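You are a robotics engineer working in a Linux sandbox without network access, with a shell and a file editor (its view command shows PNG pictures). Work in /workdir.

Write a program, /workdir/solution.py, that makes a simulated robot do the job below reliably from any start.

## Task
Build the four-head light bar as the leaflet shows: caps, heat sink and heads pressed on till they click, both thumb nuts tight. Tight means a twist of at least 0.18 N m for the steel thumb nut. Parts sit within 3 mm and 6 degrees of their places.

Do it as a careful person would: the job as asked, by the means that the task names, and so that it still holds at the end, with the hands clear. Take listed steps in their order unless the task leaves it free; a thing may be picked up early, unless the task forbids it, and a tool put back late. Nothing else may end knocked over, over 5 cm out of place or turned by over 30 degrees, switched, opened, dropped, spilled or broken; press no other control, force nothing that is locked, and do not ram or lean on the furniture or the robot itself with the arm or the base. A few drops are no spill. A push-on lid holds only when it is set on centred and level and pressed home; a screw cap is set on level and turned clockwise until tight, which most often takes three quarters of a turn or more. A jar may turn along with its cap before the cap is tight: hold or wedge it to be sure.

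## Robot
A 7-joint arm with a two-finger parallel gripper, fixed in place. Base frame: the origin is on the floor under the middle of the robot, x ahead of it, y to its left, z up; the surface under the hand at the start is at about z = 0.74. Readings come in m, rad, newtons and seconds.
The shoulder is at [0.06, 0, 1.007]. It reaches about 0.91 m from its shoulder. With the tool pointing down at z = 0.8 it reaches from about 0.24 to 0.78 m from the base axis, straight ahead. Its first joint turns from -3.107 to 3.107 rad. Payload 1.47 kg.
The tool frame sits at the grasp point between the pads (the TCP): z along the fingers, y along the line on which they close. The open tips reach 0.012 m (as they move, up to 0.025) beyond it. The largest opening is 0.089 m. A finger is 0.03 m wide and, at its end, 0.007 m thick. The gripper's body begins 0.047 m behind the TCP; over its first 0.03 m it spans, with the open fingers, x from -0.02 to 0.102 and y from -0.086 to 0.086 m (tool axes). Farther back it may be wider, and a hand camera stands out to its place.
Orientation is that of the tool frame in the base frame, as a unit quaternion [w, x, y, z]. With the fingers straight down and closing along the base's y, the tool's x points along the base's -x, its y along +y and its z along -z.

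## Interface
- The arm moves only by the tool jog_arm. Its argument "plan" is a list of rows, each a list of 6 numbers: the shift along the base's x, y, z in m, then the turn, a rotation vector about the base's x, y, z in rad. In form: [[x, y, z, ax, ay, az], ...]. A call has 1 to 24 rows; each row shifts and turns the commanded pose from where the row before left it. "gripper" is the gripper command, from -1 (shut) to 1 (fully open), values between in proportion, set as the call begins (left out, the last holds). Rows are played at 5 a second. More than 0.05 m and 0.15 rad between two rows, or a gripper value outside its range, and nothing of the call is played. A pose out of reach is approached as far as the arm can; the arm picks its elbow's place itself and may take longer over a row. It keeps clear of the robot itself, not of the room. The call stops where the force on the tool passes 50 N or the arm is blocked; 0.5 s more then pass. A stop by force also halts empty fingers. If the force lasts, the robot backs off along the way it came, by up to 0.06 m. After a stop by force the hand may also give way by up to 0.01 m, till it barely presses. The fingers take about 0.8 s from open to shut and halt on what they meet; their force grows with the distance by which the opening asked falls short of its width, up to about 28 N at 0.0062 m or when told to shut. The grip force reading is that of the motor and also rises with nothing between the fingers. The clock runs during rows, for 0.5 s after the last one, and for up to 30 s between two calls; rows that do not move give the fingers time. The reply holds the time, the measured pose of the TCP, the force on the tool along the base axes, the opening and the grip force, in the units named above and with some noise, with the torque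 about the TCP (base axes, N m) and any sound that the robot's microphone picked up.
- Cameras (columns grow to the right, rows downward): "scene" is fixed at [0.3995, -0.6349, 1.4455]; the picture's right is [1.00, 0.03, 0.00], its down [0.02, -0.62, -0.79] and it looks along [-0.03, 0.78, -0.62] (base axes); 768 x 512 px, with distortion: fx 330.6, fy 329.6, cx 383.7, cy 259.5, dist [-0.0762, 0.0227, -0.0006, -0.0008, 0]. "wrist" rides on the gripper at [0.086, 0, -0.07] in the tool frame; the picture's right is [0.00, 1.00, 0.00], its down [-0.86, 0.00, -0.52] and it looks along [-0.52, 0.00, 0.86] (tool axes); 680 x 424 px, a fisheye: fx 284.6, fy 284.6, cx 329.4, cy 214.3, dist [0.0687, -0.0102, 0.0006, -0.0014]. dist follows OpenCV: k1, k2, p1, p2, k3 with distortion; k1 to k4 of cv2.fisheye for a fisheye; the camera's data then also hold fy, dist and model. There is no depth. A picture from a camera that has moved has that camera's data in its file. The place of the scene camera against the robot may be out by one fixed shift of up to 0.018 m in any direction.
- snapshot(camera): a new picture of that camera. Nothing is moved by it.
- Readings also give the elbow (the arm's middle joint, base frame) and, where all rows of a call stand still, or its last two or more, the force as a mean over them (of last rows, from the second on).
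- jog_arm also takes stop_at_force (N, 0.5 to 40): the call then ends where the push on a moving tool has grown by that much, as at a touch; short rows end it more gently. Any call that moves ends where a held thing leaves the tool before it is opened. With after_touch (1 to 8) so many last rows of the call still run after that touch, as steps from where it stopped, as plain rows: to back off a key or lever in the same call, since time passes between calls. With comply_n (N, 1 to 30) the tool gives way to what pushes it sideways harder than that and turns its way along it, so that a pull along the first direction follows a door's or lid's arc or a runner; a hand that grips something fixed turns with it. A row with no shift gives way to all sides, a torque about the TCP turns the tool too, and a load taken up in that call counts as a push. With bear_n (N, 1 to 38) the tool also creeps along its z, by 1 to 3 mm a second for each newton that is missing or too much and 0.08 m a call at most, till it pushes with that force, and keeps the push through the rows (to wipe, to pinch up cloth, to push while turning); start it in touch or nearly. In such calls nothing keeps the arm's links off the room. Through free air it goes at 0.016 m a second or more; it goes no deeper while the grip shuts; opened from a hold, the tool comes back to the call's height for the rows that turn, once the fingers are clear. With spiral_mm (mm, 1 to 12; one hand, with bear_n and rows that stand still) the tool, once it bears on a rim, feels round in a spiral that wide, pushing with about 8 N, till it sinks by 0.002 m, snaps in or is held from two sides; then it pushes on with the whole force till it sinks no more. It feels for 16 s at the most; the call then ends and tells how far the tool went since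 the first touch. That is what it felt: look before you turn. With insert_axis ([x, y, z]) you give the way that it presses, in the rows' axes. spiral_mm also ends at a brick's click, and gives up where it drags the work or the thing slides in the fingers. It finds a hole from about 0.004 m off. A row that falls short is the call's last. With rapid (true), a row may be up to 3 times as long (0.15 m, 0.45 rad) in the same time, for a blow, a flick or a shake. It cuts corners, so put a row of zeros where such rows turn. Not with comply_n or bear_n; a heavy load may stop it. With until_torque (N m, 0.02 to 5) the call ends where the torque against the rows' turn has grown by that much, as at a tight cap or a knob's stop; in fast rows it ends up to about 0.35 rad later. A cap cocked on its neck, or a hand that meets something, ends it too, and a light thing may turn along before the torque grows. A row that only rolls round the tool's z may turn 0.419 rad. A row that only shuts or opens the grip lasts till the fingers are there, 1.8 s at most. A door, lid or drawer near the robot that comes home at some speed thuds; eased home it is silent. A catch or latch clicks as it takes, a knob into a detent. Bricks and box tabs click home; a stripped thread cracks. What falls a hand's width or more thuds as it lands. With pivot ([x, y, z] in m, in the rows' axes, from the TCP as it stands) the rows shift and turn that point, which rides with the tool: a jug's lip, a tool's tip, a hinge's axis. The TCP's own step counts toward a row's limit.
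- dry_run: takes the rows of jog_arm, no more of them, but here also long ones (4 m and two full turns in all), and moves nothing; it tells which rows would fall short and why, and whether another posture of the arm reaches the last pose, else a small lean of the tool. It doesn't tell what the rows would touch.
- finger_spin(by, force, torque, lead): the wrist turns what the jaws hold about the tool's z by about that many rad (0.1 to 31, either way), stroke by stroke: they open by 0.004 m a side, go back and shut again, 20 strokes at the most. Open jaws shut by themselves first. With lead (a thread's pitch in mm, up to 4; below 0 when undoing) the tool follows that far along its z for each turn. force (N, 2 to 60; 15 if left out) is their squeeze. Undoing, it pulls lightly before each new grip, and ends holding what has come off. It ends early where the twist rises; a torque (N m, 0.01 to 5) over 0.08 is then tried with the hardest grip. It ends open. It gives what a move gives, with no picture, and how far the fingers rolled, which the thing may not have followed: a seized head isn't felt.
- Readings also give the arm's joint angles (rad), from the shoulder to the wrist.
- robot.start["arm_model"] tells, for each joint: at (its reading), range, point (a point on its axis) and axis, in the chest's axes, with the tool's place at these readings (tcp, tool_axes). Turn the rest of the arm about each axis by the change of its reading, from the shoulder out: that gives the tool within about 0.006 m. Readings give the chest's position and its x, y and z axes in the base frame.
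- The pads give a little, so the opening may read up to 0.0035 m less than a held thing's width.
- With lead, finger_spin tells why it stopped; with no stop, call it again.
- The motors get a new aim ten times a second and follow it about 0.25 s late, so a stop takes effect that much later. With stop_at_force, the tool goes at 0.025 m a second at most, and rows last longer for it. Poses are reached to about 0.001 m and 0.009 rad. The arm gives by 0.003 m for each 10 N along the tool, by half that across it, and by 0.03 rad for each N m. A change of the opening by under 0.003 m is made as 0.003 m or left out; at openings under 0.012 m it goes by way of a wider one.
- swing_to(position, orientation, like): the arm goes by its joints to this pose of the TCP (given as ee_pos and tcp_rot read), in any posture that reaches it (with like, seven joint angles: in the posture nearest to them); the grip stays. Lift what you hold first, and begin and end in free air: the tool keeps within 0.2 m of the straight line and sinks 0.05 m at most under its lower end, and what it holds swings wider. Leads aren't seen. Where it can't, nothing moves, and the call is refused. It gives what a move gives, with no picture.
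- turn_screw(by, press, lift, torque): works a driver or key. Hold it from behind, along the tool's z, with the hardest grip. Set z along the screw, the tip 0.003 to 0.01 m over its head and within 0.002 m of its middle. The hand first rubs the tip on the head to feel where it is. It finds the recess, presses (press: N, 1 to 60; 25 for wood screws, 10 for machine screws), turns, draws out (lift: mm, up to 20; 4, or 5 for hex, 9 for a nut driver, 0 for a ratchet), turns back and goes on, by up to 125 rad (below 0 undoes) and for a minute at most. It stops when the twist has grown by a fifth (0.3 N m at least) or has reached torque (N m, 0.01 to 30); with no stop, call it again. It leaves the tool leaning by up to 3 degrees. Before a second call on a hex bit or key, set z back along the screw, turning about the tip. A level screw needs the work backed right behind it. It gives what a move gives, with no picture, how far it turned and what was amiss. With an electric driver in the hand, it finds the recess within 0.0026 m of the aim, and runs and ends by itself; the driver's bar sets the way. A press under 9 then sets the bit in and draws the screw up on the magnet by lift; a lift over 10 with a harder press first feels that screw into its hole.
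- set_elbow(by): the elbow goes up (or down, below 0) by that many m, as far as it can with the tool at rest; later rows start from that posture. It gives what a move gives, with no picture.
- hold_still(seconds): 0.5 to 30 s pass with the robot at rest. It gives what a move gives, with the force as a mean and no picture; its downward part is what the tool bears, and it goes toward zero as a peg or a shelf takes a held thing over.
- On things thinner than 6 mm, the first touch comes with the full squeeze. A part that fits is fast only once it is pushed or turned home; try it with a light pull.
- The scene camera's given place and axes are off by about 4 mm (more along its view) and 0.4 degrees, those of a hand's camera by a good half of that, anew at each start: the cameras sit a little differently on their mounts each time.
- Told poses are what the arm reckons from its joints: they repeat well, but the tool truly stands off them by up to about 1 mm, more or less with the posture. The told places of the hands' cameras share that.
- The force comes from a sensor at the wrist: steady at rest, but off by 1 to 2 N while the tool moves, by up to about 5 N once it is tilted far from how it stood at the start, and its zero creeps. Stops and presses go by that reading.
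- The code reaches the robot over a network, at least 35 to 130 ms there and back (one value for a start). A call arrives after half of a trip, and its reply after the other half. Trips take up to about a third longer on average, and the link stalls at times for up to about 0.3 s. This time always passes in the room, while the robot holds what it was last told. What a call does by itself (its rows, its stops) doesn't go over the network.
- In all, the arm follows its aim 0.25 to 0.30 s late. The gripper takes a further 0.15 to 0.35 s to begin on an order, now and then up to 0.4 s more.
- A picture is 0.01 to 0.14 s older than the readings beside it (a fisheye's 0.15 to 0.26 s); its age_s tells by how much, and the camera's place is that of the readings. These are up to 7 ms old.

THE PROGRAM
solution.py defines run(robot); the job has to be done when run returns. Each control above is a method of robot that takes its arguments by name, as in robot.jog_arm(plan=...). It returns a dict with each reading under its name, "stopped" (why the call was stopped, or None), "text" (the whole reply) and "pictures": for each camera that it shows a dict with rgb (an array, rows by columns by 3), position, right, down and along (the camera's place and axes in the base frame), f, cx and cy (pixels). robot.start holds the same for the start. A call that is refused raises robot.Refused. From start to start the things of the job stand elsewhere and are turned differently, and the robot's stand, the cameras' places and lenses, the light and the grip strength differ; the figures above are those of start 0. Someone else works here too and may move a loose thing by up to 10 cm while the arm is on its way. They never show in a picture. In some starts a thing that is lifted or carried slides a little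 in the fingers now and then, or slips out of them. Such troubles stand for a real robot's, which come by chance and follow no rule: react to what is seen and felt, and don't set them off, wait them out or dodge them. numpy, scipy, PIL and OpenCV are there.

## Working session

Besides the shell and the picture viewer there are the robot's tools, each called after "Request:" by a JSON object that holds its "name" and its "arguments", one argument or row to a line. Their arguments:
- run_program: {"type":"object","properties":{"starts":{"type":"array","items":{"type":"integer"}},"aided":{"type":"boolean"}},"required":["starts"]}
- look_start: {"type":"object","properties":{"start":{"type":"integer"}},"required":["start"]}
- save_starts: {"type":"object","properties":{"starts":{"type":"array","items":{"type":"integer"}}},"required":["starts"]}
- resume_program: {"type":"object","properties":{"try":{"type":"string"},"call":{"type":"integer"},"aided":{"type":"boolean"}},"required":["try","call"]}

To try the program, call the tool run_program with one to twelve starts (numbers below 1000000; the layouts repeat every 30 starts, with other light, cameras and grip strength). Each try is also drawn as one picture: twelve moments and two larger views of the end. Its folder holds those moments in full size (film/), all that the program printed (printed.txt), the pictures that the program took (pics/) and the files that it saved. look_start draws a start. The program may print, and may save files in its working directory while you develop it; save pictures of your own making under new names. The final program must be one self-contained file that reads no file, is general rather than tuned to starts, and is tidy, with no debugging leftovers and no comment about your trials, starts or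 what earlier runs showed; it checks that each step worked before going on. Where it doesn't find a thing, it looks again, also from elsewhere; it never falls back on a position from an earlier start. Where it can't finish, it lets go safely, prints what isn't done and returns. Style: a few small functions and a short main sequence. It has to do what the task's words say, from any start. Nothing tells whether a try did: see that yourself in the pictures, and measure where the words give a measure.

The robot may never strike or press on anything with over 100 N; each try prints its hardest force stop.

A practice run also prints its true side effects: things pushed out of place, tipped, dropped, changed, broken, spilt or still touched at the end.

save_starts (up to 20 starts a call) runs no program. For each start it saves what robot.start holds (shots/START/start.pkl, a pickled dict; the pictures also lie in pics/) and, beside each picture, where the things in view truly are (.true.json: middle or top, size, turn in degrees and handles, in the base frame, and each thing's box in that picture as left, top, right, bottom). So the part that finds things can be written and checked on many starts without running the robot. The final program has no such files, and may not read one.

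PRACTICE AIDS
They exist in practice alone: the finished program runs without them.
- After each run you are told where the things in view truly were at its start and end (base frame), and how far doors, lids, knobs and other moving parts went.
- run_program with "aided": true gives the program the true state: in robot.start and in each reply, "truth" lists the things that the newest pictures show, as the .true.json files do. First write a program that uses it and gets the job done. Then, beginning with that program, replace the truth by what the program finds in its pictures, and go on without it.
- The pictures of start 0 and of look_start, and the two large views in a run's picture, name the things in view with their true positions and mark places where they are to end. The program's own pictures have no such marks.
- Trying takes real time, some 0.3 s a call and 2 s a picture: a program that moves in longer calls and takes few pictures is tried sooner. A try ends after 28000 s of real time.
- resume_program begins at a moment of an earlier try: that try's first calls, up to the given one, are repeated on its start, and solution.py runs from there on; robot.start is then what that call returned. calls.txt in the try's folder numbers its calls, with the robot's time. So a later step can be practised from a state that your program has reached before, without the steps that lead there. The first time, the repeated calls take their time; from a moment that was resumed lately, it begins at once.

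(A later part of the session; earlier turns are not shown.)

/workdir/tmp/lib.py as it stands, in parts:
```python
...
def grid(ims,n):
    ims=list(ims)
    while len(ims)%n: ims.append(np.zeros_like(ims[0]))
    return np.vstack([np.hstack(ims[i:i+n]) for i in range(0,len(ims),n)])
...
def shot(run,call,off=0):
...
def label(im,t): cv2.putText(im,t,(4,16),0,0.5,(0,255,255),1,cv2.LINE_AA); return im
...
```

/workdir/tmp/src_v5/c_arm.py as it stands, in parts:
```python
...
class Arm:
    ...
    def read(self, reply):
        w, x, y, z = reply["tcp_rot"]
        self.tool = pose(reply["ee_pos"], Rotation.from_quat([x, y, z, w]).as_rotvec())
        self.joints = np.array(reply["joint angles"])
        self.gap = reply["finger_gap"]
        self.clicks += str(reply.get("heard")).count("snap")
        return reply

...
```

Request:
{"name": "run_program", "arguments": {
  "starts": [180,181,182,183,184,185,186,187,188,189,190,191],
  "aided": false
}}

```text
start 180: the program ran to its end; ended at 1251 s after 795 calls; force stops 0; side effects: none; picture: runs/022_start180/film.png
truly, at the start (base frame, m): white spacer sleeve middle [0.453, 0.365, 0.754], turned -22.0 degrees; white spacer sleeve middle [0.469, 0.145, 0.754], turned -35.0 degrees; white spacer sleeve middle [0.422, 0.47, 0.754], turned 117.0 degrees; white spacer sleeve middle [0.814, 0.14, 0.754], turned -67.0 degrees; tilt motor middle [0.576, 0.446, 0.757], turned 176.0 degrees; tilt motor middle [0.64, 0.555, 0.757], turned 179.0 degrees; small control board middle [0.761, 0.474, 0.746], turned 61.0 degrees; long bar cover middle [0.717, 0.099, 0.776], turned 92.0 degrees; blue stud cap middle [0.436, 0.238, 0.747], turned 74.0 degrees; blue stud cap middle [0.811, 0.098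, 0.747], turned -97.0 degrees; blue stud cap middle [0.675, -0.259, 0.747], turned -125.0 degrees; blue stud cap middle [0.71, -0.292, 0.747], turned 16.0 degrees; heat sink middle [0.459, 0.037, 0.749], turned -69.0 degrees; steel thumb nut middle [0.406, 0.334, 0.747], turned 26.0 degrees; steel thumb nut middle [0.444, 0.098, 0.747], turned 61.0 degrees; pixel head middle [0.779, -0.194, 0.765], turned 143.0 degrees
truly, at the end (base frame, m): white spacer sleeve middle [0.548, 0.253, 0.794], turned -67.0 degrees; white spacer sleeve middle [0.548, 0.046, 0.794], turned -72.0 degrees; white spacer sleeve middle [0.622, 0.254, 0.794], turned 69.0 degrees; white spacer sleeve middle [0.622, 0.047, 0.794], turned -67.0 degrees; tilt motor middle [0.585, 0.047, 0.798], turned 180.0 degrees; tilt motor middle [0.585, 0.254, 0.798], turned -180.0 degrees; small control board middle [0.788, 0.471, 0.746], turned 98.0 degrees; long bar cover middle [0.717, 0.099, 0.776], turned 92.0 degrees; blue stud cap middle [0.548, 0.254, 0.817], turned -107.0 degrees; blue stud cap middle [0.622, 0.254, 0.817], turned 83.0 degrees; blue stud cap middle [0.622, 0.047, 0.817], turned -97.0 degrees; blue stud cap middle [0.548, 0.047, 0.817], turned 51.0 degrees; heat sink middle [0.459, 0.037, 0.749], turned -69.0 degrees; steel thumb nut middle [0.406, 0.334, 0.747], turned 26.0 degrees; steel thumb nut middle [0.444, 0.098, 0.747], turned 61.0 degrees; pixel head middle [0.779, -0.194, 0.765], turned 143.0 degrees
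A setback: the motor slipped out.
A setback: the cap isn't home.
A setback: the fingers didn't get hold of the board.
A setback: the fingers didn't get hold of the board.
A setback: the hand can't get at the board.
A setback: the hand can't get at the board.
A setback: the hand can't get at the board.
A setback: the hand can't get at the board.
A setback: the hand can't get at the board.
A setback: the hand can't get at the board.
Stopped: a board could not be fitted. Not fitted: board, heat sink, cover, thumb nut, thumb nut, head, head, head, head

start 181: the program ran to its end; ended at 1221 s after 534 calls; force stops 0; side effects: none; picture: runs/022_start181/film.png
truly, at the start (base frame, m): white spacer sleeve middle [0.445, 0.381, 0.754], turned 87.0 degrees; white spacer sleeve middle [0.389, 0.32, 0.754], turned -85.0 degrees; white spacer sleeve middle [0.441, 0.315, 0.754], turned 47.0 degrees; white spacer sleeve middle [0.445, -0.145, 0.754], turned -27.0 degrees; tilt motor middle [0.641, 0.389, 0.757], turned 11.0 degrees; tilt motor middle [0.404, 0.474, 0.757], turned -115.0 degrees; small control board middle [0.599, 0.531, 0.746], turned 150.0 degrees; long bar cover middle [0.687, 0.036, 0.776], turned -89.0 degrees; blue stud cap middle [0.377, 0.235, 0.747], turned 164.0 degrees; blue stud cap middle [0.428, -0.233, 0.747], turned -120.0 degrees; blue stud cap middle [0.393, -0.117, 0.747], turned 174.0 degrees; blue stud cap middle [0.423, -0.082, 0.747], turned -43.0 degrees; heat sink middle [0.447, 0.03, 0.749], turned -178.0 degrees; steel thumb nut middle [0.542, 0.34, 0.747], turned -88.0 degrees; steel thumb nut middle [0.414, -0.041, 0.747], turned -103.0 degrees; pixel head middle [0.535, -0.273, 0.765], turned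 -113.0 degrees
truly, at the end (base frame, m): long bar cover middle [0.536, 0.051, 0.812], turned -90.0 degrees; steel thumb nut middle [0.535, 0.258, 0.837], turned 180.0 degrees; pixel head middle [0.535, -0.105, 0.857], turned -90.0 degrees; pixel head middle [0.535, -0.001, 0.857], turned -89.0 degrees; pixel head middle [0.535, 0.205, 0.857], turned 90.0 degrees; pixel head middle [0.535, 0.102, 0.857], turned 0.0 degrees; short bar chassis middle [0.535, 0.05, 0.793], turned -90.0 degrees; peg strip middle [0.43, 0.155, 0.748], turned -90.0 degrees; light bar leaflet middle [0.872, 0.001, 0.873], turned -88.0 degrees
The light bar is built.

start 182: the program ran to its end; ended at 1442 s after 667 calls; force stops 0; side effects: none; picture: runs/022_start182/film.png
truly, at the start (base frame, m): white spacer sleeve middle [0.449, 0.103, 0.754], turned 58.0 degrees; white spacer sleeve middle [0.426, 0.151, 0.747], turned -175.0 degrees; white spacer sleeve middle [0.401, 0.083, 0.754], turned -100.0 degrees; white spacer sleeve middle [0.405, 0.401, 0.754], turned 64.0 degrees; tilt motor middle [0.415, 0.491, 0.757], turned -137.0 degrees; tilt motor middle [0.492, 0.608, 0.757], turned -123.0 degrees; small control board middle [0.646, 0.635, 0.746], turned 147.0 degrees; long bar cover middle [0.68, 0.253, 0.776], turned -95.0 degrees; blue stud cap middle [0.439, -0.047, 0.747], turned 96.0 degrees; blue stud cap middle [0.527, -0.208, 0.747], turned 115.0 degrees; blue stud cap middle [0.634, -0.129, 0.747], turned 77.0 degrees; blue stud cap middle [0.412, 0.119, 0.747], turned 139.0 degrees; heat sink middle [0.349, 0.377, 0.749], turned -49.0 degrees; steel thumb nut middle [0.38, 0.012, 0.747], turned 46.0 degrees; steel thumb nut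 middle [0.43, -0.187, 0.747], turned -58.0 degrees; pixel head middle [0.419, -0.111, 0.765], turned 119.0 degrees
truly, at the end (base frame, m): long bar cover middle [0.535, 0.15, 0.812], turned -90.0 degrees; steel thumb nut middle [0.535, 0.358, 0.837], turned -33.0 degrees; steel thumb nut middle [0.535, -0.058, 0.837], turned -54.0 degrees; pixel head middle [0.535, 0.202, 0.857], turned 90.0 degrees; pixel head middle [0.535, 0.098, 0.857], turned -180.0 degrees; pixel head middle [0.535, 0.305, 0.857], turned 0.0 degrees; pixel head middle [0.535, -0.005, 0.857], turned -90.0 degrees; short bar chassis middle [0.535, 0.15, 0.793], turned -90.0 degrees; peg strip middle [0.421, 0.251, 0.748], turned -88.0 degrees; light bar leaflet middle [0.925, 0.195, 0.873], turned -92.0 degrees
A setback: the motor slipped out.
The light bar is built.

start 183: the program ran to its end; ended at 1393 s after 620 calls; force stops 0; side effects: none; picture: runs/022_start183/film.png
truly, at the start (base frame, m): white spacer sleeve middle [0.494, 0.566, 0.754], turned 124.0 degrees; white spacer sleeve middle [0.421, 0.533, 0.754], turned 141.0 degrees; white spacer sleeve middle [0.414, 0.2, 0.754], turned -58.0 degrees; white spacer sleeve middle [0.433, -0.041, 0.754], turned 110.0 degrees; tilt motor middle [0.578, 0.537, 0.757], turned 0.0 degrees; tilt motor middle [0.442, 0.441, 0.757], turned -158.0 degrees; small control board middle [0.716, 0.502, 0.746], turned 159.0 degrees; long bar cover middle [0.747, 0.177, 0.776], turned -89.0 degrees; blue stud cap middle [0.434, 0.314, 0.747], turned 27.0 degrees; blue stud cap middle [0.506, -0.105, 0.747], turned -24.0 degrees; blue stud cap middle [0.489, 0.145, 0.747], turned 3.0 degrees; blue stud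 cap middle [0.794, -0.104, 0.747], turned -158.0 degrees; heat sink middle [0.438, 0.116, 0.749], turned 1.0 degrees; steel thumb nut middle [0.392, 0.361, 0.747], turned 124.0 degrees; steel thumb nut middle [0.487, 0.025, 0.747], turned 42.0 degrees; pixel head middle [0.582, -0.134, 0.765], turned -42.0 degrees
truly, at the end (base frame, m): long bar cover middle [0.586, 0.2, 0.812], turned -90.0 degrees; steel thumb nut middle [0.585, 0.408, 0.837], turned 46.0 degrees; steel thumb nut middle [0.585, -0.008, 0.837], turned -153.0 degrees; pixel head middle [0.585, 0.355, 0.857], turned 0.0 degrees; pixel head middle [0.585, 0.149, 0.857], turned 0.0 degrees; pixel head middle [0.585, 0.045, 0.857], turned 90.0 degrees; pixel head middle [0.585, 0.252, 0.857], turned 0.0 degrees; short bar chassis middle [0.585, 0.2, 0.793], turned -90.0 degrees; peg strip middle [0.48, 0.305, 0.748], turned -90.0 degrees; light bar leaflet middle [0.985, 0.253, 0.873], turned -95.0 degrees
A setback: the head doesn't go into its place.
The light bar is built.

start 184: the program ran to its end; ended at 1534 s after 718 calls; force stops 0; side effects: none; picture: runs/022_start184/film.png
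truly, at the start (base frame, m): white spacer sleeve middle [0.363, -0.054, 0.754], turned 153.0 degrees; white spacer sleeve middle [0.425, 0.339, 0.754], turned -160.0 degrees; white spacer sleeve middle [0.431, -0.186, 0.754], turned 110.0 degrees; white spacer sleeve middle [0.349, 0.104, 0.754], turned 173.0 degrees; tilt motor middle [0.52, 0.381, 0.757], turned -2.0 degrees; tilt motor middle [0.638, 0.455, 0.757], turned -92.0 degrees; small control board middle [0.841, 0.307, 0.746], turned -88.0 degrees; long bar cover middle [0.708, 0.02, 0.776], turned -93.0 degrees; blue stud cap middle [0.43, -0.228, 0.747], turned -172.0 degrees; blue stud cap middle [0.366, 0.249, 0.747], turned -96.0 degrees; blue stud cap middle [0.388, -0.142, 0.747], turned -111.0 degrees; blue stud cap middle [0.381, 0.121, 0.747], turned 98.0 degrees; heat sink middle [0.421, 0.277, 0.749], turned -33.0 degrees; steel thumb nut middle [0.412, 0.044, 0.747], turned 171.0 degrees; steel thumb nut middle [0.391, -0.277, 0.747], turned -23.0 degrees; pixel head middle [0.634, -0.307, 0.765], turned 98.0 degrees
truly, at the end (base frame, m): long bar cover middle [0.536, 0.05, 0.812], turned -90.0 degrees; steel thumb nut middle [0.535, 0.258, 0.837], turned -101.0 degrees; steel thumb nut middle [0.535, -0.158, 0.837], turned -13.0 degrees; pixel head middle [0.535, 0.102, 0.857], turned 90.0 degrees; pixel head middle [0.535, -0.002, 0.857], turned 0.0 degrees; pixel head middle [0.535, 0.205, 0.857], turned 0.0 degrees; pixel head middle [0.535, -0.105, 0.857], turned -90.0 degrees; short bar chassis middle [0.535, 0.05, 0.793], turned -90.0 degrees; peg strip middle [0.43, 0.155, 0.748], turned -90.0 degrees; light bar leaflet middle [0.904, -0.015, 0.873], turned -91.0 degrees
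A setback: the motor slipped out.
A setback: the cover slipped out.
The light bar is built.

start 185: the program ran to its end; ended at 1346 s after 604 calls; force stops 0; side effects: none; picture: runs/022_start185/film.png
truly, at the start (base frame, m): white spacer sleeve middle [0.481, 0.308, 0.754], turned 120.0 degrees; white spacer sleeve middle [0.48, 0.03, 0.754], turned 159.0 degrees; white spacer sleeve middle [0.446, -0.019, 0.754], turned 62.0 degrees; white spacer sleeve middle [0.555, -0.059, 0.754], turned -90.0 degrees; tilt motor middle [0.492, 0.428, 0.757], turned 40.0 degrees; tilt motor middle [0.74, 0.502, 0.757], turned -66.0 degrees; small control board middle [0.64, 0.45, 0.746], turned -152.0 degrees; long bar cover middle [0.806, 0.084, 0.776], turned -93.0 degrees; blue stud cap middle [0.61, 0.369, 0.747], turned 175.0 degrees; blue stud cap middle [0.507, -0.036, 0.747], turned 159.0 degrees; blue stud cap middle [0.592, -0.177, 0.747], turned -111.0 degrees; blue stud cap middle [0.552, -0.121, 0.747], turned -147.0 degrees; heat sink middle [0.467, 0.132, 0.749], turned 0.0 degrees; steel thumb nut middle [0.533, 0.039, 0.747], turned -118.0 degrees; steel thumb nut middle [0.509, -0.088, 0.747], turned -173.0 degrees; pixel head middle [0.649, -0.224, 0.765], turned -11.0 degrees
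truly, at the end (base frame, m): long bar cover middle [0.636, 0.101, 0.812], turned -90.0 degrees; steel thumb nut middle [0.635, 0.308, 0.837], turned 45.0 degrees; steel thumb nut middle [0.635, -0.108, 0.837], turned -86.0 degrees; pixel head middle [0.635, -0.055, 0.857], turned 0.0 degrees; pixel head middle [0.635, 0.049, 0.857], turned -90.0 degrees; pixel head middle [0.635, 0.152, 0.857], turned -90.0 degrees; pixel head middle [0.635, 0.256, 0.857], turned 90.0 degrees; short bar chassis middle [0.635, 0.1, 0.793], turned -90.0 degrees; peg strip middle [0.53, 0.205, 0.748], turned -90.0 degrees; light bar leaflet middle [1.022, 0.136, 0.873], turned -97.0 degrees
A setback: the fingers didn't get hold of the board.
The light bar is built.

start 186: the program ran to its end; ended at 1304 s after 593 calls; force stops 0; side effects: none; picture: runs/022_start186/film.png
truly, at the start (base frame, m): white spacer sleeve middle [0.467, 0.405, 0.754], turned -5.0 degrees; white spacer sleeve middle [0.467, -0.193, 0.754], turned 100.0 degrees; white spacer sleeve middle [0.473, -0.107, 0.754], turned -2.0 degrees; white spacer sleeve middle [0.428, 0.098, 0.754], turned 13.0 degrees; tilt motor middle [0.579, 0.352, 0.757], turned 3.0 degrees; tilt motor middle [0.798, 0.263, 0.757], turned 174.0 degrees; small control board middle [0.542, 0.437, 0.746], turned 116.0 degrees; long bar cover middle [0.744, -0.044, 0.776], turned -89.0 degrees; blue stud cap middle [0.487, 0.006, 0.747], turned -9.0 degrees; blue stud cap middle [0.421, 0.024, 0.747], turned -91.0 degrees; blue stud cap middle [0.438, -0.257, 0.747], turned -139.0 degrees; blue stud cap middle [0.845, -0.218, 0.747], turned -24.0 degrees; heat sink middle [0.405, -0.042, 0.749],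 turned -114.0 degrees; steel thumb nut middle [0.467, 0.297, 0.747], turned -85.0 degrees; steel thumb nut middle [0.458, -0.041, 0.747], turned 91.0 degrees; pixel head middle [0.76, -0.438, 0.765], turned 116.0 degrees
truly, at the end (base frame, m): long bar cover middle [0.586, 0.05, 0.812], turned -90.0 degrees; steel thumb nut middle [0.585, 0.258, 0.837], turned 137.0 degrees; steel thumb nut middle [0.585, -0.158, 0.837], turned 158.0 degrees; pixel head middle [0.585, 0.206, 0.857], turned 180.0 degrees; pixel head middle [0.585, 0.102, 0.857], turned 91.0 degrees; pixel head middle [0.585, -0.105, 0.857], turned 90.0 degrees; pixel head middle [0.585, -0.001, 0.857], turned -90.0 degrees; short bar chassis middle [0.585, 0.05, 0.793], turned -90.0 degrees; peg strip middle [0.48, 0.155, 0.748], turned -90.0 degrees; light bar leaflet middle [0.972, 0.134, 0.873], turned -90.0 degrees
A setback: the motor is no longer where it was.
The light bar is built.

start 187: the program ran to its end; ended at 1563 s after 751 calls; force stops 0; side effects: none; picture: runs/022_start187/film.png
truly, at the start (base frame, m): white spacer sleeve middle [0.242, 0.479, 0.754], turned 160.0 degrees; white spacer sleeve middle [0.399, 0.185, 0.76], turned 28.0 degrees; white spacer sleeve middle [0.262, 0.336, 0.754], turned 138.0 degrees; white spacer sleeve middle [0.213, 0.365, 0.754], turned 171.0 degrees; tilt motor middle [0.281, 0.726, 0.757], turned 98.0 degrees; tilt motor middle [0.188, 0.665, 0.757], turned -63.0 degrees; small control board middle [0.039, 0.549, 0.746], turned -108.0 degrees; long bar cover middle [0.548, 0.407, 0.776], turned -45.0 degrees; blue stud cap middle [0.52, 0.555, 0.747], turned -37.0 degrees; blue stud cap middle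 [0.643, -0.043, 0.747], turned -57.0 degrees; blue stud cap middle [0.425, 0.087, 0.747], turned -57.0 degrees; blue stud cap middle [0.67, 0.027, 0.747], turned 161.0 degrees; heat sink middle [0.464, 0.159, 0.749], turned 92.0 degrees; steel thumb nut middle [0.269, 0.521, 0.747], turned -157.0 degrees; steel thumb nut middle [0.723, 0.179, 0.747], turned 174.0 degrees; pixel head middle [0.863, 0.163, 0.765], turned 172.0 degrees
truly, at the end (base frame, m): long bar cover middle [0.45, 0.308, 0.812], turned -45.0 degrees; steel thumb nut middle [0.302, 0.455, 0.837], turned 94.0 degrees; pixel head middle [0.413, 0.345, 0.857], turned -136.0 degrees; pixel head middle [0.559, 0.198, 0.857], turned 45.0 degrees; pixel head middle [0.339, 0.418, 0.857], turned -135.0 degrees; pixel head middle [0.486, 0.271, 0.857], turned 135.0 degrees; short bar chassis middle [0.449, 0.308, 0.793], turned -45.0 degrees; peg strip middle [0.342, 0.202, 0.748], turned -30.0 degrees; light bar leaflet middle [0.661, 0.62, 0.873], turned -48.0 degrees
A setback: the sleeve slipped out.
A setback: the motor slipped out.
A setback: the motor slipped out.
A setback: the cover slipped out.
The light bar is built.

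start 188: the program ran to its end; ended at 1768 s after 834 calls; force stops 0; side effects: none; picture: runs/022_start188/film.png
truly, at the start (base frame, m): white spacer sleeve middle [0.4, 0.164, 0.754], turned 36.0 degrees; white spacer sleeve middle [0.121, 0.464, 0.754], turned 86.0 degrees; white spacer sleeve middle [0.136, 0.368, 0.754], turned 46.0 degrees; white spacer sleeve middle [0.272, 0.273, 0.754], turned 43.0 degrees; tilt motor middle [0.23, 0.778, 0.757], turned -56.0 degrees; tilt motor middle [0.09, 0.766, 0.757], turned -176.0 degrees; small control board middle [0.136, 0.599, 0.746], turned 120.0 degrees; long bar cover middle [0.47, 0.483, 0.776], turned -41.0 degrees; blue stud cap middle [0.155, 0.341, 0.747], turned -72.0 degrees; blue stud cap middle [0.651, 0.129, 0.747], turned 2.0 degrees; blue stud cap middle [0.396, 0.209, 0.747], turned 98.0 degrees; blue stud cap middle [0.638, 0.455, 0.747], turned 64.0 degrees; heat sink middle [0.493, 0.144, 0.749], turned -131.0 degrees; steel thumb nut middle [0.083, 0.429, 0.747], turned 73.0 degrees; steel thumb nut middle [0.331, 0.29, 0.747], turned -19.0 degrees; pixel head middle [0.317, 0.203, 0.765], turned -159.0 degrees
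truly, at the end (base frame, m): long bar cover middle [0.378, 0.379, 0.812], turned -45.0 degrees; steel thumb nut middle [0.231, 0.525, 0.837], turned -10.0 degrees; steel thumb nut middle [0.525, 0.231, 0.837], turned 143.0 degrees; pixel head middle [0.415, 0.342, 0.857], turned -135.0 degrees; pixel head middle [0.342, 0.415, 0.857], turned 135.0 degrees; pixel head middle [0.268, 0.488, 0.857], turned 46.0 degrees; pixel head middle [0.488, 0.268, 0.857], turned 45.0 degrees; peg strip middle [0.23, 0.378, 0.748], turned -45.0 degrees
A setback: the sleeve slipped out.
A setback: the sleeve is no longer where it was.
The light bar is built.

start 189: the program ran to its end; ended at 1225 s after 565 calls; force stops 0; side effects: none; picture: runs/022_start189/film.png
truly, at the start (base frame, m): white spacer sleeve middle [0.478, 0.467, 0.754], turned 36.0 degrees; white spacer sleeve middle [0.48, 0.538, 0.754], turned -88.0 degrees; white spacer sleeve middle [0.371, 0.104, 0.754], turned -46.0 degrees; white spacer sleeve middle [0.767, 0.318, 0.754], turned 106.0 degrees; tilt motor middle [0.396, 0.456, 0.757], turned 0.0 degrees; tilt motor middle [0.581, 0.639, 0.757], turned -27.0 degrees; small control board middle [0.57, 0.515, 0.746], turned -21.0 degrees; long bar cover middle [0.671, 0.194, 0.776], turned -91.0 degrees; blue stud cap middle [0.421, 0.098, 0.747], turned 110.0 degrees; blue stud cap middle [0.347, -0.05, 0.747], turned -75.0 degrees; blue stud cap middle [0.694, -0.067, 0.747], turned 18.0 degrees; blue stud cap middle [0.361, -0.212, 0.747], turned 178.0 degrees; heat sink middle [0.375, 0.003, 0.749], turned -170.0 degrees; steel thumb nut middle [0.361, 0.188, 0.747], turned -125.0 degrees; steel thumb nut middle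 [0.37, 0.321, 0.747], turned 84.0 degrees; pixel head middle [0.648, -0.326, 0.765], turned -147.0 degrees
truly, at the end (base frame, m): long bar cover middle [0.535, 0.2, 0.812], turned -90.0 degrees; steel thumb nut middle [0.535, -0.008, 0.837], turned 170.0 degrees; steel thumb nut middle [0.535, 0.408, 0.837], turned 4.0 degrees; pixel head middle [0.535, 0.148, 0.857], turned -90.0 degrees; pixel head middle [0.535, 0.355, 0.857], turned 90.0 degrees; pixel head middle [0.535, 0.045, 0.857], turned -90.0 degrees; pixel head middle [0.535, 0.252, 0.857], turned 180.0 degrees; short bar chassis middle [0.535, 0.2, 0.793], turned -90.0 degrees; peg strip middle [0.43, 0.305, 0.748], turned -90.0 degrees
The light bar is built.

start 190: the program ran to its end; ended at 1189 s after 513 calls; force stops 0; side effects: none; picture: runs/022_start190/film.png
truly, at the start (base frame, m): white spacer sleeve middle [0.362, 0.165, 0.754], turned -61.0 degrees; white spacer sleeve middle [0.355, 0.269, 0.754], turned -13.0 degrees; white spacer sleeve middle [0.396, 0.375, 0.754], turned -83.0 degrees; white spacer sleeve middle [0.355, 0.303, 0.754], turned -29.0 degrees; tilt motor middle [0.444, 0.506, 0.757], turned -175.0 degrees; tilt motor middle [0.454, 0.605, 0.757], turned -155.0 degrees; small control board middle [0.615, 0.587, 0.746], turned 163.0 degrees; long bar cover middle [0.708, 0.206, 0.776], turned -90.0 degrees; blue stud cap middle [0.446, 0.191, 0.747], turned 15.0 degrees; blue stud cap middle [0.445, 0.008, 0.747], turned -138.0 degrees; blue stud cap middle [0.387, 0.088, 0.747], turned -27.0 degrees; blue stud cap middle [0.439, -0.235, 0.747], turned -77.0 degrees; heat sink middle [0.533, -0.116, 0.749], turned 67.0 degrees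; steel thumb nut middle [0.43, 0.065, 0.747], turned 121.0 degrees; steel thumb nut middle [0.406, 0.146, 0.747], turned 169.0 degrees; pixel head middle [0.657, -0.308, 0.765], turned 58.0 degrees
truly, at the end (base frame, m): long bar cover middle [0.535, 0.2, 0.812], turned -90.0 degrees; steel thumb nut middle [0.535, 0.408, 0.837], turned -77.0 degrees; steel thumb nut middle [0.535, -0.008, 0.837], turned 62.0 degrees; pixel head middle [0.536, 0.045, 0.857], turned 90.0 degrees; pixel head middle [0.535, 0.149, 0.857], turned -90.0 degrees; pixel head middle [0.535, 0.252, 0.857], turned 0.0 degrees; pixel head middle [0.535, 0.355, 0.857], turned 0.0 degrees; short bar chassis middle [0.535, 0.2, 0.793], turned -90.0 degrees; peg strip middle [0.43, 0.305, 0.748], turned -90.0 degrees
The light bar is built.

start 191: the program ran to its end; ended at 1402 s after 666 calls; force stops 0; side effects: none; picture: runs/022_start191/film.png
truly, at the start (base frame, m): white spacer sleeve middle [0.428, 0.12, 0.754], turned -115.0 degrees; white spacer sleeve middle [0.467, 0.178, 0.754], turned -134.0 degrees; white spacer sleeve middle [0.822, 0.375, 0.754], turned 176.0 degrees; white spacer sleeve middle [0.41, 0.36, 0.754], turned 35.0 degrees; tilt motor middle [0.456, 0.564, 0.757], turned 36.0 degrees; tilt motor middle [0.548, 0.602, 0.757], turned -90.0 degrees; small control board middle [0.635, 0.544, 0.746], turned -160.0 degrees; long bar cover middle [0.717, 0.234, 0.776], turned -89.0 degrees; blue stud cap middle [0.472, 0.081, 0.747], turned -136.0 degrees; blue stud cap middle [0.473, 0.129, 0.747], turned -42.0 degrees; blue stud cap middle [0.51, 0.202, 0.747], turned -110.0 degrees; blue stud cap middle [0.529, -0.064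, 0.747], turned 129.0 degrees; heat sink middle [0.406, 0.43, 0.749], turned -176.0 degrees; steel thumb nut middle [0.473, 0.021, 0.747], turned 98.0 degrees; steel thumb nut middle [0.431, 0.224, 0.747], turned 5.0 degrees; pixel head middle [0.647, -0.216, 0.765], turned 147.0 degrees
truly, at the end (base frame, m): long bar cover middle [0.585, 0.2, 0.812], turned -90.0 degrees; steel thumb nut middle [0.585, -0.008, 0.837], turned -85.0 degrees; steel thumb nut middle [0.585, 0.408, 0.837], turned 170.0 degrees; pixel head middle [0.585, 0.045, 0.857], turned -180.0 degrees; pixel head middle [0.585, 0.355, 0.857], turned -180.0 degrees; pixel head middle [0.585, 0.148, 0.857], turned -180.0 degrees; pixel head middle [0.585, 0.252, 0.857], turned 0.0 degrees; short bar chassis middle [0.585, 0.2, 0.793], turned -90.0 degrees; peg strip middle [0.48, 0.305, 0.748], turned -90.0 degrees
A setback: the fingers didn't get hold of the board.
A setback: something is in the hand's way.
The light bar is built.
```

```bash
cd /workdir; python tmp/sumlog.py 022 180 | cut -c1-260; grep -n "board" runs/022_start180/log.txt | sed -E 's/stock .*(board[^;]*);.*/stock \1/; s/short .*/short/' | cut -c1-260 | head -50
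```

```text
===== runs/022_start180
#39 sleeve hov 1 cl -0.23/0.74 g14 sl-0.3/0.72 su(-0.2,-0.5,40.1) PR -0.50 c0
#59 sleeve hov 1 cl -0.36/0.77 g14.8 sl-0.8/0.59 su(-0.5,0.7,77.8) sp(-0.2,-0.1,39.4) PR -0.50 c0
#83 sleeve hov 1 cl -0.28/0.78 g14 sl-0.5/0.25 su(0.8,0.2,79.1) sp(-0.4,-1.0,39.8) PR -0.30 c0
#106 sleeve w15p7l0.3s0 hov 1 cl -0.29/0.94 g14.8 parked
#133 sleeve hov 1 cl -0.17/0.80 g14 sl-1.0/0.45 su(-0.4,-0.3,77.1) sp(-0.5,-0.6,39.3) PR -0.40 c0
#156 motor w44p7l0.7s0 hov 0.94 cl -0.63/0.87 g44 parked
#182 motor hov 0.98 cl -0.24/0.69 g44 slip [-301.46,-140.94,23.1,2.35,0.0] !!#192 the motor slipped out
#232 motor hov 0.99 cl -0.42/0.72 g44 sl-0.1/0.55 su(-0.5,0.1,51.4) sp(-0.5,-0.1,40.6) PR -0.53 c0
#252 motor w13p5l0.0s0 hov 0.97 cl -0.29/0.81 g12.8 parked
#276 motor hov 1 cl 0.03/0.76 g44 sl0.5/0.41 su(-0.2,0.2,51.5) sp(-0.6,-0.2,40.5) PR -0.63 c0
#300 cap hov 0.8 cl -0.3/0.78 g14 sl-1.3/0.68 su(-0.1,0.3,71.1) <snap> pu(-0.4,0.0,69.7) PR 0 c1
#317 cap hov 0.93 cl 0.01/0.85 g14 sl-1.4/0.78 su(-0.6,0.2,71.4) <snap> pu(-0.5,0.2,70.0) PR 0 c1
#337 cap w14p7l0.1s0 hov 0.82 cl -0.71/0.64 g14 parked
#361 cap hov 0.86 cl -0.68/0.76 g14 sl-1.3/0.91 su(-0.5,0.5,70.7) <snap> pu(-0.7,0.2,69.5) PR 0 c1
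#378 cap w14p7l0.3s0 hov 0.74 cl -0.12/0.73 g14 parked
#405 cap hov 0.86 cl -0.07/0.79 g14 sl9.0/0 su(-0.1,0.6,72.7) pu(-0.2,0.5,72.6) PR -5.14 c0 !!#429 the cap isn't home SHORT
#499 cap* w14p8l0.0s0 g14 parked
#526 cap hov 0.96 cl -0.1/0.90 g14 sl-0.5/0.74 su(-0.6,-0.2,71.2) <snap> pu(-0.5,-0.6,69.8) PR 0 c1
#542 board w50p19l0.9s0.55 hov 0.81 cl -0.51/0.71 gap 52.8 !!#553 the fingers didn't get hold of the board
#593 board w50p19l0.8s0.55 hov 0.87 cl -0.3/0.68 gap 52.8 !!#604 the fingers didn't get hold of the board !!#644 the hand can't get at the board !!#674 the hand can't get at the board !!#704 the hand can't get at the board !!#734 the hand can't get at the boar
1:#39 45s/206 stock board [-324, 176] (0.64, 0.75)
63:#232 376s/697 stock board [-324, 176] (0.62, 0.81)
144:#460 756s/1407 short
146:#499 810s/1513 stock board [-324, 176] (0.63, 0.84)
163:#542 905s/1648 take board [-324.2, 175.76, 0.0, 2.63, 0.0] w 50 play 19 lean 0.9 skew 0.55 cost 3.32 rest [0.0, 0.9, 0.03]
167:#553 923s/1666 TROUBLE the fingers didn't get hold of the board
168:#593 971s/1755 examine board [-320.0, 188.0, 10.0] [(0.87, [-320.0, 188.0, 7.0], 3, True), (0.92, [-320.0, 188.0, 6.0], 0, False)] 
169:#593 971s/1755 stock cover [51, 132] (0.57, 0.6); thumb nut [52, -140] (0.85, 0.96); thumb nut [-185, -178] (0.82, 0.97); heat sink [113, -126] (0.69, 0.97); head [357, 28] (0.8, 0.82); head [316, -62] (0.79, 0.83); head [437, -68] (0.68, 0.92); head [344,
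170:#593 971s/1756 take board [-320.28, 188.3, 0.0, 2.96, 0.0] w 50 play 19 lean 0.8 skew 0.55 cost 3.01 rest [0.0, 0.8, 0.03]
174:#604 1002s/1786 TROUBLE the fingers didn't get hold of the board
175:#644 1049s/1878 examine board [-321.0, 203.0, 10.0] [(0.81, [-321.0, 203.0, 9.0], 4, True), (0.86, [-322.0, 203.0, 6.0], 0, False)] 
176:#644 1049s/1878 stock cover [51, 132] (0.61, 0.61); thumb nut [52, -140] (0.85, 0.97); thumb nut [-185, -178] (0.78, 0.93); head [437, -68] (0.82, 0.85); heat sink [113, -125] (0.66, 0.99); head [316, -63] (0.68, 0.92); head [357, 28] (0.68, 0.89); head [3
177:#644 1049s/1879 TROUBLE the hand can't get at the board
178:#674 1090s/1958 stock board [-322, 203] (0.62, 0.68)
179:#674 1090s/1958 TROUBLE the hand can't get at the board
180:#704 1126s/2031 stock board [-322, 203] (0.61, 0.7)
181:#704 1126s/2032 TROUBLE the hand can't get at the board
182:#734 1162s/2104 stock board [-322, 203] (0.61, 0.72)
183:#734 1162s/2105 TROUBLE the hand can't get at the board
184:#764 1201s/2180 stock board [-322, 203] (0.62, 0.65)
185:#764 1201s/2181 TROUBLE the hand can't get at the board
186:#794 1239s/2259 stock board [-322, 203] (0.62, 0.7)
187:#794 1239s/2260 TROUBLE the hand can't get at the board
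```

```bash
cd /workdir; for s in 181 182 183 184 185 186 187 188 189 190 191; do echo == $s; grep -A8 "take board" runs/022_start$s/log.txt | grep -E "take board|hover|close|gap|gripped|parked|refound|TROUBLE|way" | sed -E 's/ [0-9]+s\/[0-9]+//' | cut -c1-170; done
```

```text
== 181
#283 take board [-480.37, 64.92, 0.0, -2.1, 0.0] w 50 play 7 lean 0.3 skew 0 cost 0.417 rest [0.0, 0.3, 0.03]
#287 hover [-0.94, 0.26, 0.0] -0.000146 0.957
#294 close [-0.3, -0.48, 0.0] -0.000153 0.926
#295 gripped 49.5 [-0.12, 0.51, -1.12]
#298 parked at [-405.53, -59.77, -0.1, -1.81, 0.0]
#309 refound [-405.74, -60.1, 0.0, -1.81, 0.0]
#309 take board [-405.74, -60.1, 0.0, -1.81, 0.0] w 50 play 7 lean 0 skew 0 cost 0.266 rest [0.0, 0.0, 0.03]
#312 hover [-0.07, 0.68, 0.0] -0.000516 0.82
#319 close [0.12, 0.1, 0.0] 0.00174 0.664
#320 gripped 49.5 [-0.09, -0.08, -0.06]
== 182
#409 take board [-485.49, 110.28, 0.0, -2.14, 0.0] w 50 play 7 lean 0.8 skew 0 cost 1.46 rest [0.0, 0.8, 0.03]
#413 hover [0.5, -0.76, 0.0] -0.000555 0.877
#420 close [0.34, -0.25, 0.0] -0.00131 0.637
#421 gripped 49.6 [-0.03, 0.0, -0.28]
#426 parked at [-355.13, -59.76, 0.08, -2.76, 0.01]
#439 refound [-355.77, -60.07, 0.0, -2.76, 0.0]
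#439 take board [-355.77, -60.07, 0.0, -2.76, 0.0] w 50 play 7 lean 0 skew 0 cost 0.265 rest [0.0, 0.0, 0.03]
#442 hover [0.38, -0.37, 0.0] -0.00185 0.711
#447 close [0.23, 0.62, 0.0] -0.000755 0.675
#448 gripped 49.6 [-0.12, -0.0, -0.67]
== 183
#314 take board [-301.47, 131.45, 0.0, -1.94, 0.0] w 50 play 19 lean 0.6 skew -0.3 cost 2.69 rest [0.0, 0.6, 0.03]
#318 hover [-0.41, -0.11, 0.0] 0.00252 0.817
#323 close [-0.08, -0.22, 0.0] 0.000209 0.74
#324 gripped 50.7 [1.76, -0.21, -1.86]
#329 parked at [-305.18, -109.74, 0.19, -2.76, 0.0]
#340 refound [-305.61, -109.46, 0.0, -2.67, 0.0]
#340 take board [-305.61, -109.46, 0.0, -2.67, 0.0] w 50 play 7 lean 0 skew 0 cost 0.274 rest [0.0, 0.0, 0.03]
#343 hover [-0.22, -0.23, 0.0] 1.89e-07 0.71
#348 close [-0.16, 0.38, 0.0] -0.00207 0.668
#349 gripped 49.6 [0.19, -0.04, -0.45]
== 184
#415 take board [-257.23, 305.65, 0.0, 0.04, 0.0] w 50 play 7 lean 0.7 skew 0 cost 1.22 rest [0.0, 0.7, 0.03]
#419 hover [-0.01, -0.09, 0.0] 0.00211 0.778
#424 close [-0.54, -0.67, 0.0] -0.002 0.85
#425 gripped 49.7 [-0.56, -0.02, 0.09]
#430 parked at [-354.82, 40.67, -0.18, 0.67, 0.0]
#441 refound [-354.84, 41.0, 0.0, 0.66, 0.0]
#441 take board [-354.84, 41.0, 0.0, 0.66, 0.0] w 50 play 7 lean 0 skew 0 cost 0.000532 rest [0.0, 0.0, 0.03]
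#444 hover [0.14, -0.04, 0.0] -0.00178 0.714
#449 close [-0.15, -0.63, 0.0] -0.00122 0.707
#450 gripped 49.7 [0.28, -0.15, -0.92]
== 185
#277 take board [-350.29, 5.7, 0.0, -1.08, 0.0] w 50 play 19 lean 0.3 skew -0.55 cost 2.03 rest [0.0, 0.3, 0.03]
#281 hover [-0.07, -0.81, 0.0] -0.0015 0.907
#288 close [-0.35, -0.28, -0.0] 0.000922 0.774
#289 gap 13.2
#290 TROUBLE the fingers didn't get hold of the board
#330 take board [-344.51, -17.66, 0.0, -1.44, 0.0] w 50 play 7 lean 0.15 skew 0 cost 0.275 rest [0.0, 0.15, 0.03]
#333 hover [0.25, -0.38, 0.0] -9.69e-05 0.943
#338 close [-0.2, -0.22, -0.0] 9.78e-05 0.856
#339 gripped 49.6 [-0.39, 0.19, 0.51]
#343 parked at [-330.0, -85.16, 0.41, -1.92, 0.0]
#354 refound [-330.18, -85.84, 0.0, -1.92, 0.0]
#354 take board [-330.18, -85.84, 0.0, -1.92, 0.0] w 50 play 7 lean 0 skew 0 cost 0.266 rest [0.0, 0.0, 0.03]
#357 hover [0.58, 0.18, 0.0] -0.00113 0.676
#362 close [-0.04, 0.02, 0.0] -0.00169 0.668
#363 gripped 49.6 [0.22, -0.16, 0.38]
== 186
#372 take board [-386.69, -43.04, 0.0, -2.68, 0.0] w 50 play 7 lean 0 skew 0 cost 0.287 rest [0.0, 0.0, 0.03]
#376 hover [0.03, 0.02, 0.0] 0.000289 0.732
#383 close [0.36, -0.09, 0.0] -0.00191 0.56
#384 gripped 49.6 [-0.62, 0.24, 0.09]
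== 187
#453 take board [-460.89, -119.22, 0.0, -1.09, 0.0] w 50 play 7 lean 0 skew 0 cost 0.196 rest [0.0, 0.0, 0.03]
#457 hover [0.39, -0.15, 0.0] -0.00554 0.841
#464 close [-0.64, -0.22, 0.0] 0.00116 0.762
#465 gripped 49.8 [0.01, -0.27, -0.85]
== 188
#604 take board [-327.22, -15.58, 0.0, 2.89, 0.0] w 50 play 7 lean 0 skew 0 cost 0.226 rest [0.0, 0.0, 0.03]
#608 hover [-0.25, -0.34, 0.0] 0.000269 0.803
#615 close [0.78, 0.79, 0.0] -0.00139 0.771
#616 gripped 49.5 [-0.31, 0.61, 0.37]
== 189
#331 take board [-314.63, 35.29, 0.0, 1.21, 0.0] w 50 play 7 lean 0.15 skew 0 cost 0.214 rest [0.0, 0.15, 0.03]
#335 hover [0.02, -0.3, 0.0] -0.00129 0.841
#342 close [0.03, -0.7, 0.0] -0.000558 0.707
#343 gripped 49.6 [0.11, -0.11, -0.28]
#348 parked at [-329.83, -85.15, -0.39, 0.93, 0.0]
#359 refound [-329.73, -85.52, 0.0, 0.93, 0.0]
#359 take board [-329.73, -85.52, 0.0, 0.93, 0.0] w 50 play 7 lean 0 skew 0 cost 0.000344 rest [0.0, 0.0, 0.03]
#362 hover [0.42, 0.31, 0.0] -0.000164 0.752
#367 close [-0.17, -0.92, 0.0] -0.00134 0.673
#368 gripped 49.6 [-0.38, -0.05, -0.68]
== 190
#274 take board [-386.75, 79.99, 0.0, -1.87, 0.0] w 50 play 7 lean 0.6 skew 0 cost 1.01 rest [0.0, 0.6, 0.03]
#278 hover [0.18, 0.02, 0.0] 0.00186 0.77
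#284 close [0.18, -0.27, -0.0] -0.00449 0.643
#285 gripped 49.6 [0.36, 0.23, -0.58]
#289 parked at [-330.11, -84.96, 0.49, -2.71, 0.01]
#302 refound [-330.26, -84.56, 0.0, -2.71, 0.0]
#302 take board [-330.26, -84.56, 0.0, -2.71, 0.0] w 50 play 7 lean 0 skew 0 cost 0.265 rest [0.0, 0.0, 0.03]
#305 hover [-0.31, 0.33, 0.0] -0.00219 0.733
#312 close [0.18, 0.48, -0.0] -0.000155 0.601
#313 gripped 49.6 [-0.28, 0.24, -0.7]
== 191
#302 take board [-343.64, 50.27, 0.0, -1.22, 0.0] w 50 play 19 lean 0.45 skew -0.55 cost 2.26 rest [0.0, 0.45, 0.03]
#306 hover [-0.28, 0.13, 0.0] -0.0023 0.912
#313 close [0.48, -0.01, -0.0] 0.00184 0.827
#314 gap 52.8
#315 TROUBLE the fingers didn't get hold of the board
#355 take board [-340.56, 35.4, 0.0, -1.68, 0.0] w 50 play 7 lean 0.7 skew 0 cost 2.46 rest [0.0, 0.7, 0.03]
#358 hover [-0.36, 0.14, 0.0] 0.000276 0.927
#361 way [0.02, 0.98, 23.84]
#363 TROUBLE something is in the hand's way
#403 take board [-340.41, 35.37, 0.0, -1.68, 0.0] w 79.5 play 4.5 lean 0.6 skew 0 cost 3.05 rest [0.0, 0.6, 0.02]
#406 hover [0.87, -0.25, 0.0] 0.00249 0.682
#412 close [-0.69, -0.22, -0.0] -0.00299 0.748
#413 gripped 81.6 [0.86, 0.5, -0.7]
#416 parked at [-305.5, -109.86, -0.4, -0.69, 0.0]
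#427 refound [-305.27, -110.34, 0.0, -0.69, 0.0]
#427 take board [-305.27, -110.34, 0.0, -0.69, 0.0] w 50 play 7 lean 0 skew 0 cost 0.161 rest [0.0, 0.0, 0.03]
#430 hover [0.62, -0.54, 0.0] -0.00223 0.816
#437 close [-0.47, -0.02, -0.0] -0.00108 0.665
#438 gripped 49.7 [-0.02, 0.17, -0.28]
```

```bash
cd /workdir; sed -n 50,100p tmp/lib.py; ls runs/022_start180/pics | head -5; ls runs/022_start180/pics | awk -F_ '$1>=540 && $1<=645' | grep png | tr '\n' ' '; sed -n 163,174p runs/022_start180/log.txt | cut -c1-200; grep -E "^#(54[3-9]|55[0-3]) " runs/022_start180/calls.log | cut -c1-250
```

```text
def shots(run):
    if run not in _shots: _shots[run]=pickle.load(open(f'/workdir/runs/{run}/shots.pkl','rb'))
    return _shots[run]
def shot(run,call,off=0):
    s=min(shots(run),key=lambda s:abs(s['call']-call))
    fs=sorted(glob.glob(f"/workdir/runs/{run}/pics/*_wrist.png"),key=lambda f:int(os.path.basename(f).split('_')[0])); f=fs[len(fs)-len(shots(run))+[x['call'] for x in shots(run)].index(s['call'])]
    pic=dict(s['pic'],rgb=np.array(Image.open(f).convert('RGB')))
    v=View(pic,s['mount'],[apply(s['tool'],x) for x in fingers(FINGER_AS_SEEN,s['gap'])+PALM_AS_SEEN]); v.s=s; v.tool=s['tool']
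    st=s['state']
    if st:
        v.fitted=[Thing(KINDS[n],T) for n,T in st['fitted']]; v.loose=[Thing(KINDS[n],T,a) for (n,T),a in zip(st['loose'],st.get('astray',[False]*99)) if n in KINDS]; v.bar=v.fitted[0].pose
        v.held=st['held'] and Thing(KINDS[st['held'][0]],s['tool']@inverse(st['held'][1]))
    return v
def label(im,t): cv2.putText(im,t,(4,16),0,0.5,(0,255,255),1,cv2.LINE_AA); return im
def held_shots(run): return [s['call'] for s in shots(run) if s['state'] and s['state']['held']]
000_scene.json
000_scene.png
000_wrist.json
000_wrist.png
004_wrist.json
540_wrist.png 543_wrist.png 546_wrist.png 555_wrist.png 563_wrist.png 568_wrist.png 571_wrist.png 574_wrist.png 577_wrist.png 583_wrist.png 587_wrist.png 595_wrist.png 600_wrist.png 606_wrist.png 610_wrist.png 613_wrist.png 616_wrist.png 619_wrist.png 622_wrist.png 625_wrist.png 628_wrist.png 631_wrist.png 634_wrist.png 637_wrist.png 640_wrist.png 643_wrist.png #542 905s/1648 take board [-324.2, 175.76, 0.0, 2.63, 0.0] w 50 play 19 lean 0.9 skew 0.55 cost 3.32 rest [0.0, 0.9, 0.03]
#546 911s/1655 hover [-1.1, 0.15, 0.0] 0.000636 0.814
#551 919s/1663 close [-0.51, 0.02, 0.0] 0.000664 0.716
#552 922s/1665 gap 52.8
#553 923s/1666 TROUBLE the fingers didn't get hold of the board
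#593 971s/1755 examine board [-320.0, 188.0, 10.0] [(0.87, [-320.0, 188.0, 7.0], 3, True), (0.92, [-320.0, 188.0, 6.0], 0, False)] 
#593 971s/1755 stock cover [51, 132] (0.57, 0.6); thumb nut [52, -140] (0.85, 0.96); thumb nut [-185, -178] (0.82, 0.97); heat sink [113, -126] (0.69, 0.97); head [357, 28] (0.8, 0.82); head [316, -62
#593 971s/1756 take board [-320.28, 188.3, 0.0, 2.96, 0.0] w 50 play 19 lean 0.8 skew 0.55 cost 3.01 rest [0.0, 0.8, 0.03]
#596 989s/1772 hover [-0.62, 0.35, 0.0] -0.000751 0.87
#602 998s/1782 close [-0.3, -0.26, 0.0] 0.00101 0.688
#603 1001s/1784 gap 52.8
#604 1002s/1786 TROUBLE the fingers didn't get hold of the board
#543 906.8 jog_arm 3 [0.0, 0.0, 0.0556, 0.0, 0.0, 0.0] {} -> [0.6222, 0.2539, 0.8883] F[-0.1, 0.1, 0.8] M[0.01, -0.01, 0.02] g0.022 J[0.564, 0.572, -0.182, 1.489, 0.112, 1.089, 0.353]  {}
#544 908.9 swing_to 0 [0] {} -> [0.75, 0.4743, 0.8984] F[0.0, -0.5, 0.5] M[0.03, 0.03, 0.02] g0.022 J[0.681, 1.061, -0.005, 0.925, -0.972, 0.597, 1.318]  {}
#545 910.9 jog_arm 1 [0.0, 0.0, 0.0, 0.0, 0.0, 0.0] {'gripper': 1.0} -> [0.75, 0.4743, 0.8983] F[-0.1, -0.6, 0.5] M[0.02, 0.05, 0.02] g0.0888 J[0.681, 1.061, -0.005, 0.925, -0.97, 0.595, 1.316]  {}
#546 910.9 snapshot 0 [0] {} -> None FNone MNone gNone JNone  {'taken': ''}
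#547 912.0 jog_arm 1 [-0.0009, -0.0, -0.0002, -0.0006, 0.0004, 0.0029] {'gripper': 0.98} -> [0.749, 0.4741, 0.8975] F[-0.2, -0.4, 0.6] M[0.01, 0.04, 0.0] g0.0888 J[0.679, 1.054, -0.007, 0.939, -0.976, 0.583, 1.318]  {}
#548 912.8 jog_arm 1 [0.0, 0.0, 0.0, 0.0, 0.0, 0.0] {} -> [0.749, 0.4741, 0.8975] F[-0.3, -0.5, 0.6] M[0.02, 0.03, 0.0] g0.0888 J[0.679, 1.054, -0.007, 0.939, -0.976, 0.583, 1.318]  {}
#549 918.6 jog_arm 17 [0.0001, 0.0002, -0.1282, 0.0002, 0.0005, -0.0033] {'stop_at_force': 5} -> [0.7494, 0.474, 0.7698] F[-0.2, -0.4, 0.7] M[0.01, 0.05, -0.01] g0.0888 J[0.709, 1.326, -0.106, 0.787, -1.018, 0.494, 1.475]  {}
#550 919.4 jog_arm 1 [0.0, 0.0, 0.0, 0.0, 0.0, 0.0] {} -> [0.7493, 0.4739, 0.7697] F[-0.2, -0.4, 0.6] M[0.01, 0.04, -0.01] g0.0888 J[0.709, 1.326, -0.106, 0.787, -1.018, 0.494, 1.475]  {}
#551 919.4 snapshot 0 [0] {} -> None FNone MNone gNone JNone  {'taken': ''}
#552 921.7 jog_arm 1 [0.0, 0.0, 0.0, 0.0, 0.0, 0.0] {'gripper': -1.0} -> [0.7486, 0.4743, 0.7714] F[-0.7, 0.4, 3.4] M[0.0, 0.03, -0.05] g0.0528 J[0.712, 1.319, -0.112, 0.796, -1.023, 0.49, 1.487]  {}
#553 922.9 jog_arm 1 [0.0, 0.0, 0.0, 0.0, 0.0, 0.0] {'gripper': 0.98} -> [0.7495, 0.4743, 0.7697] F[0.0, -0.5, 0.5] M[0.02, 0.04, 0.0] g0.0884 J[0.709, 1.325, -0.108, 0.792, -1.021, 0.487, 1.475]  {}
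```

```bash
cd /workdir; export OMP_NUM_THREADS=1 OPENBLAS_NUM_THREADS=1; cat > tmp/t1.py <<'EOF'
exec(open('/workdir/tmp/lib.py').read())
ims=[]
for run,c in (('022_start180',551),('022_start180',602),('022_start185',288),('022_start191',313),('022_start191',362),('022_start191',412)):
    v=shot(run,c); ims.append(label((255*(v.rgb[:,:,::-1]/255.)**0.7).astype(np.uint8).copy(),f"{run} {v.s['call']}"))
cv2.imwrite('tmp/l.png',grid(ims,2))
EOF
python tmp/t1.py
```

```text
(no output)
```

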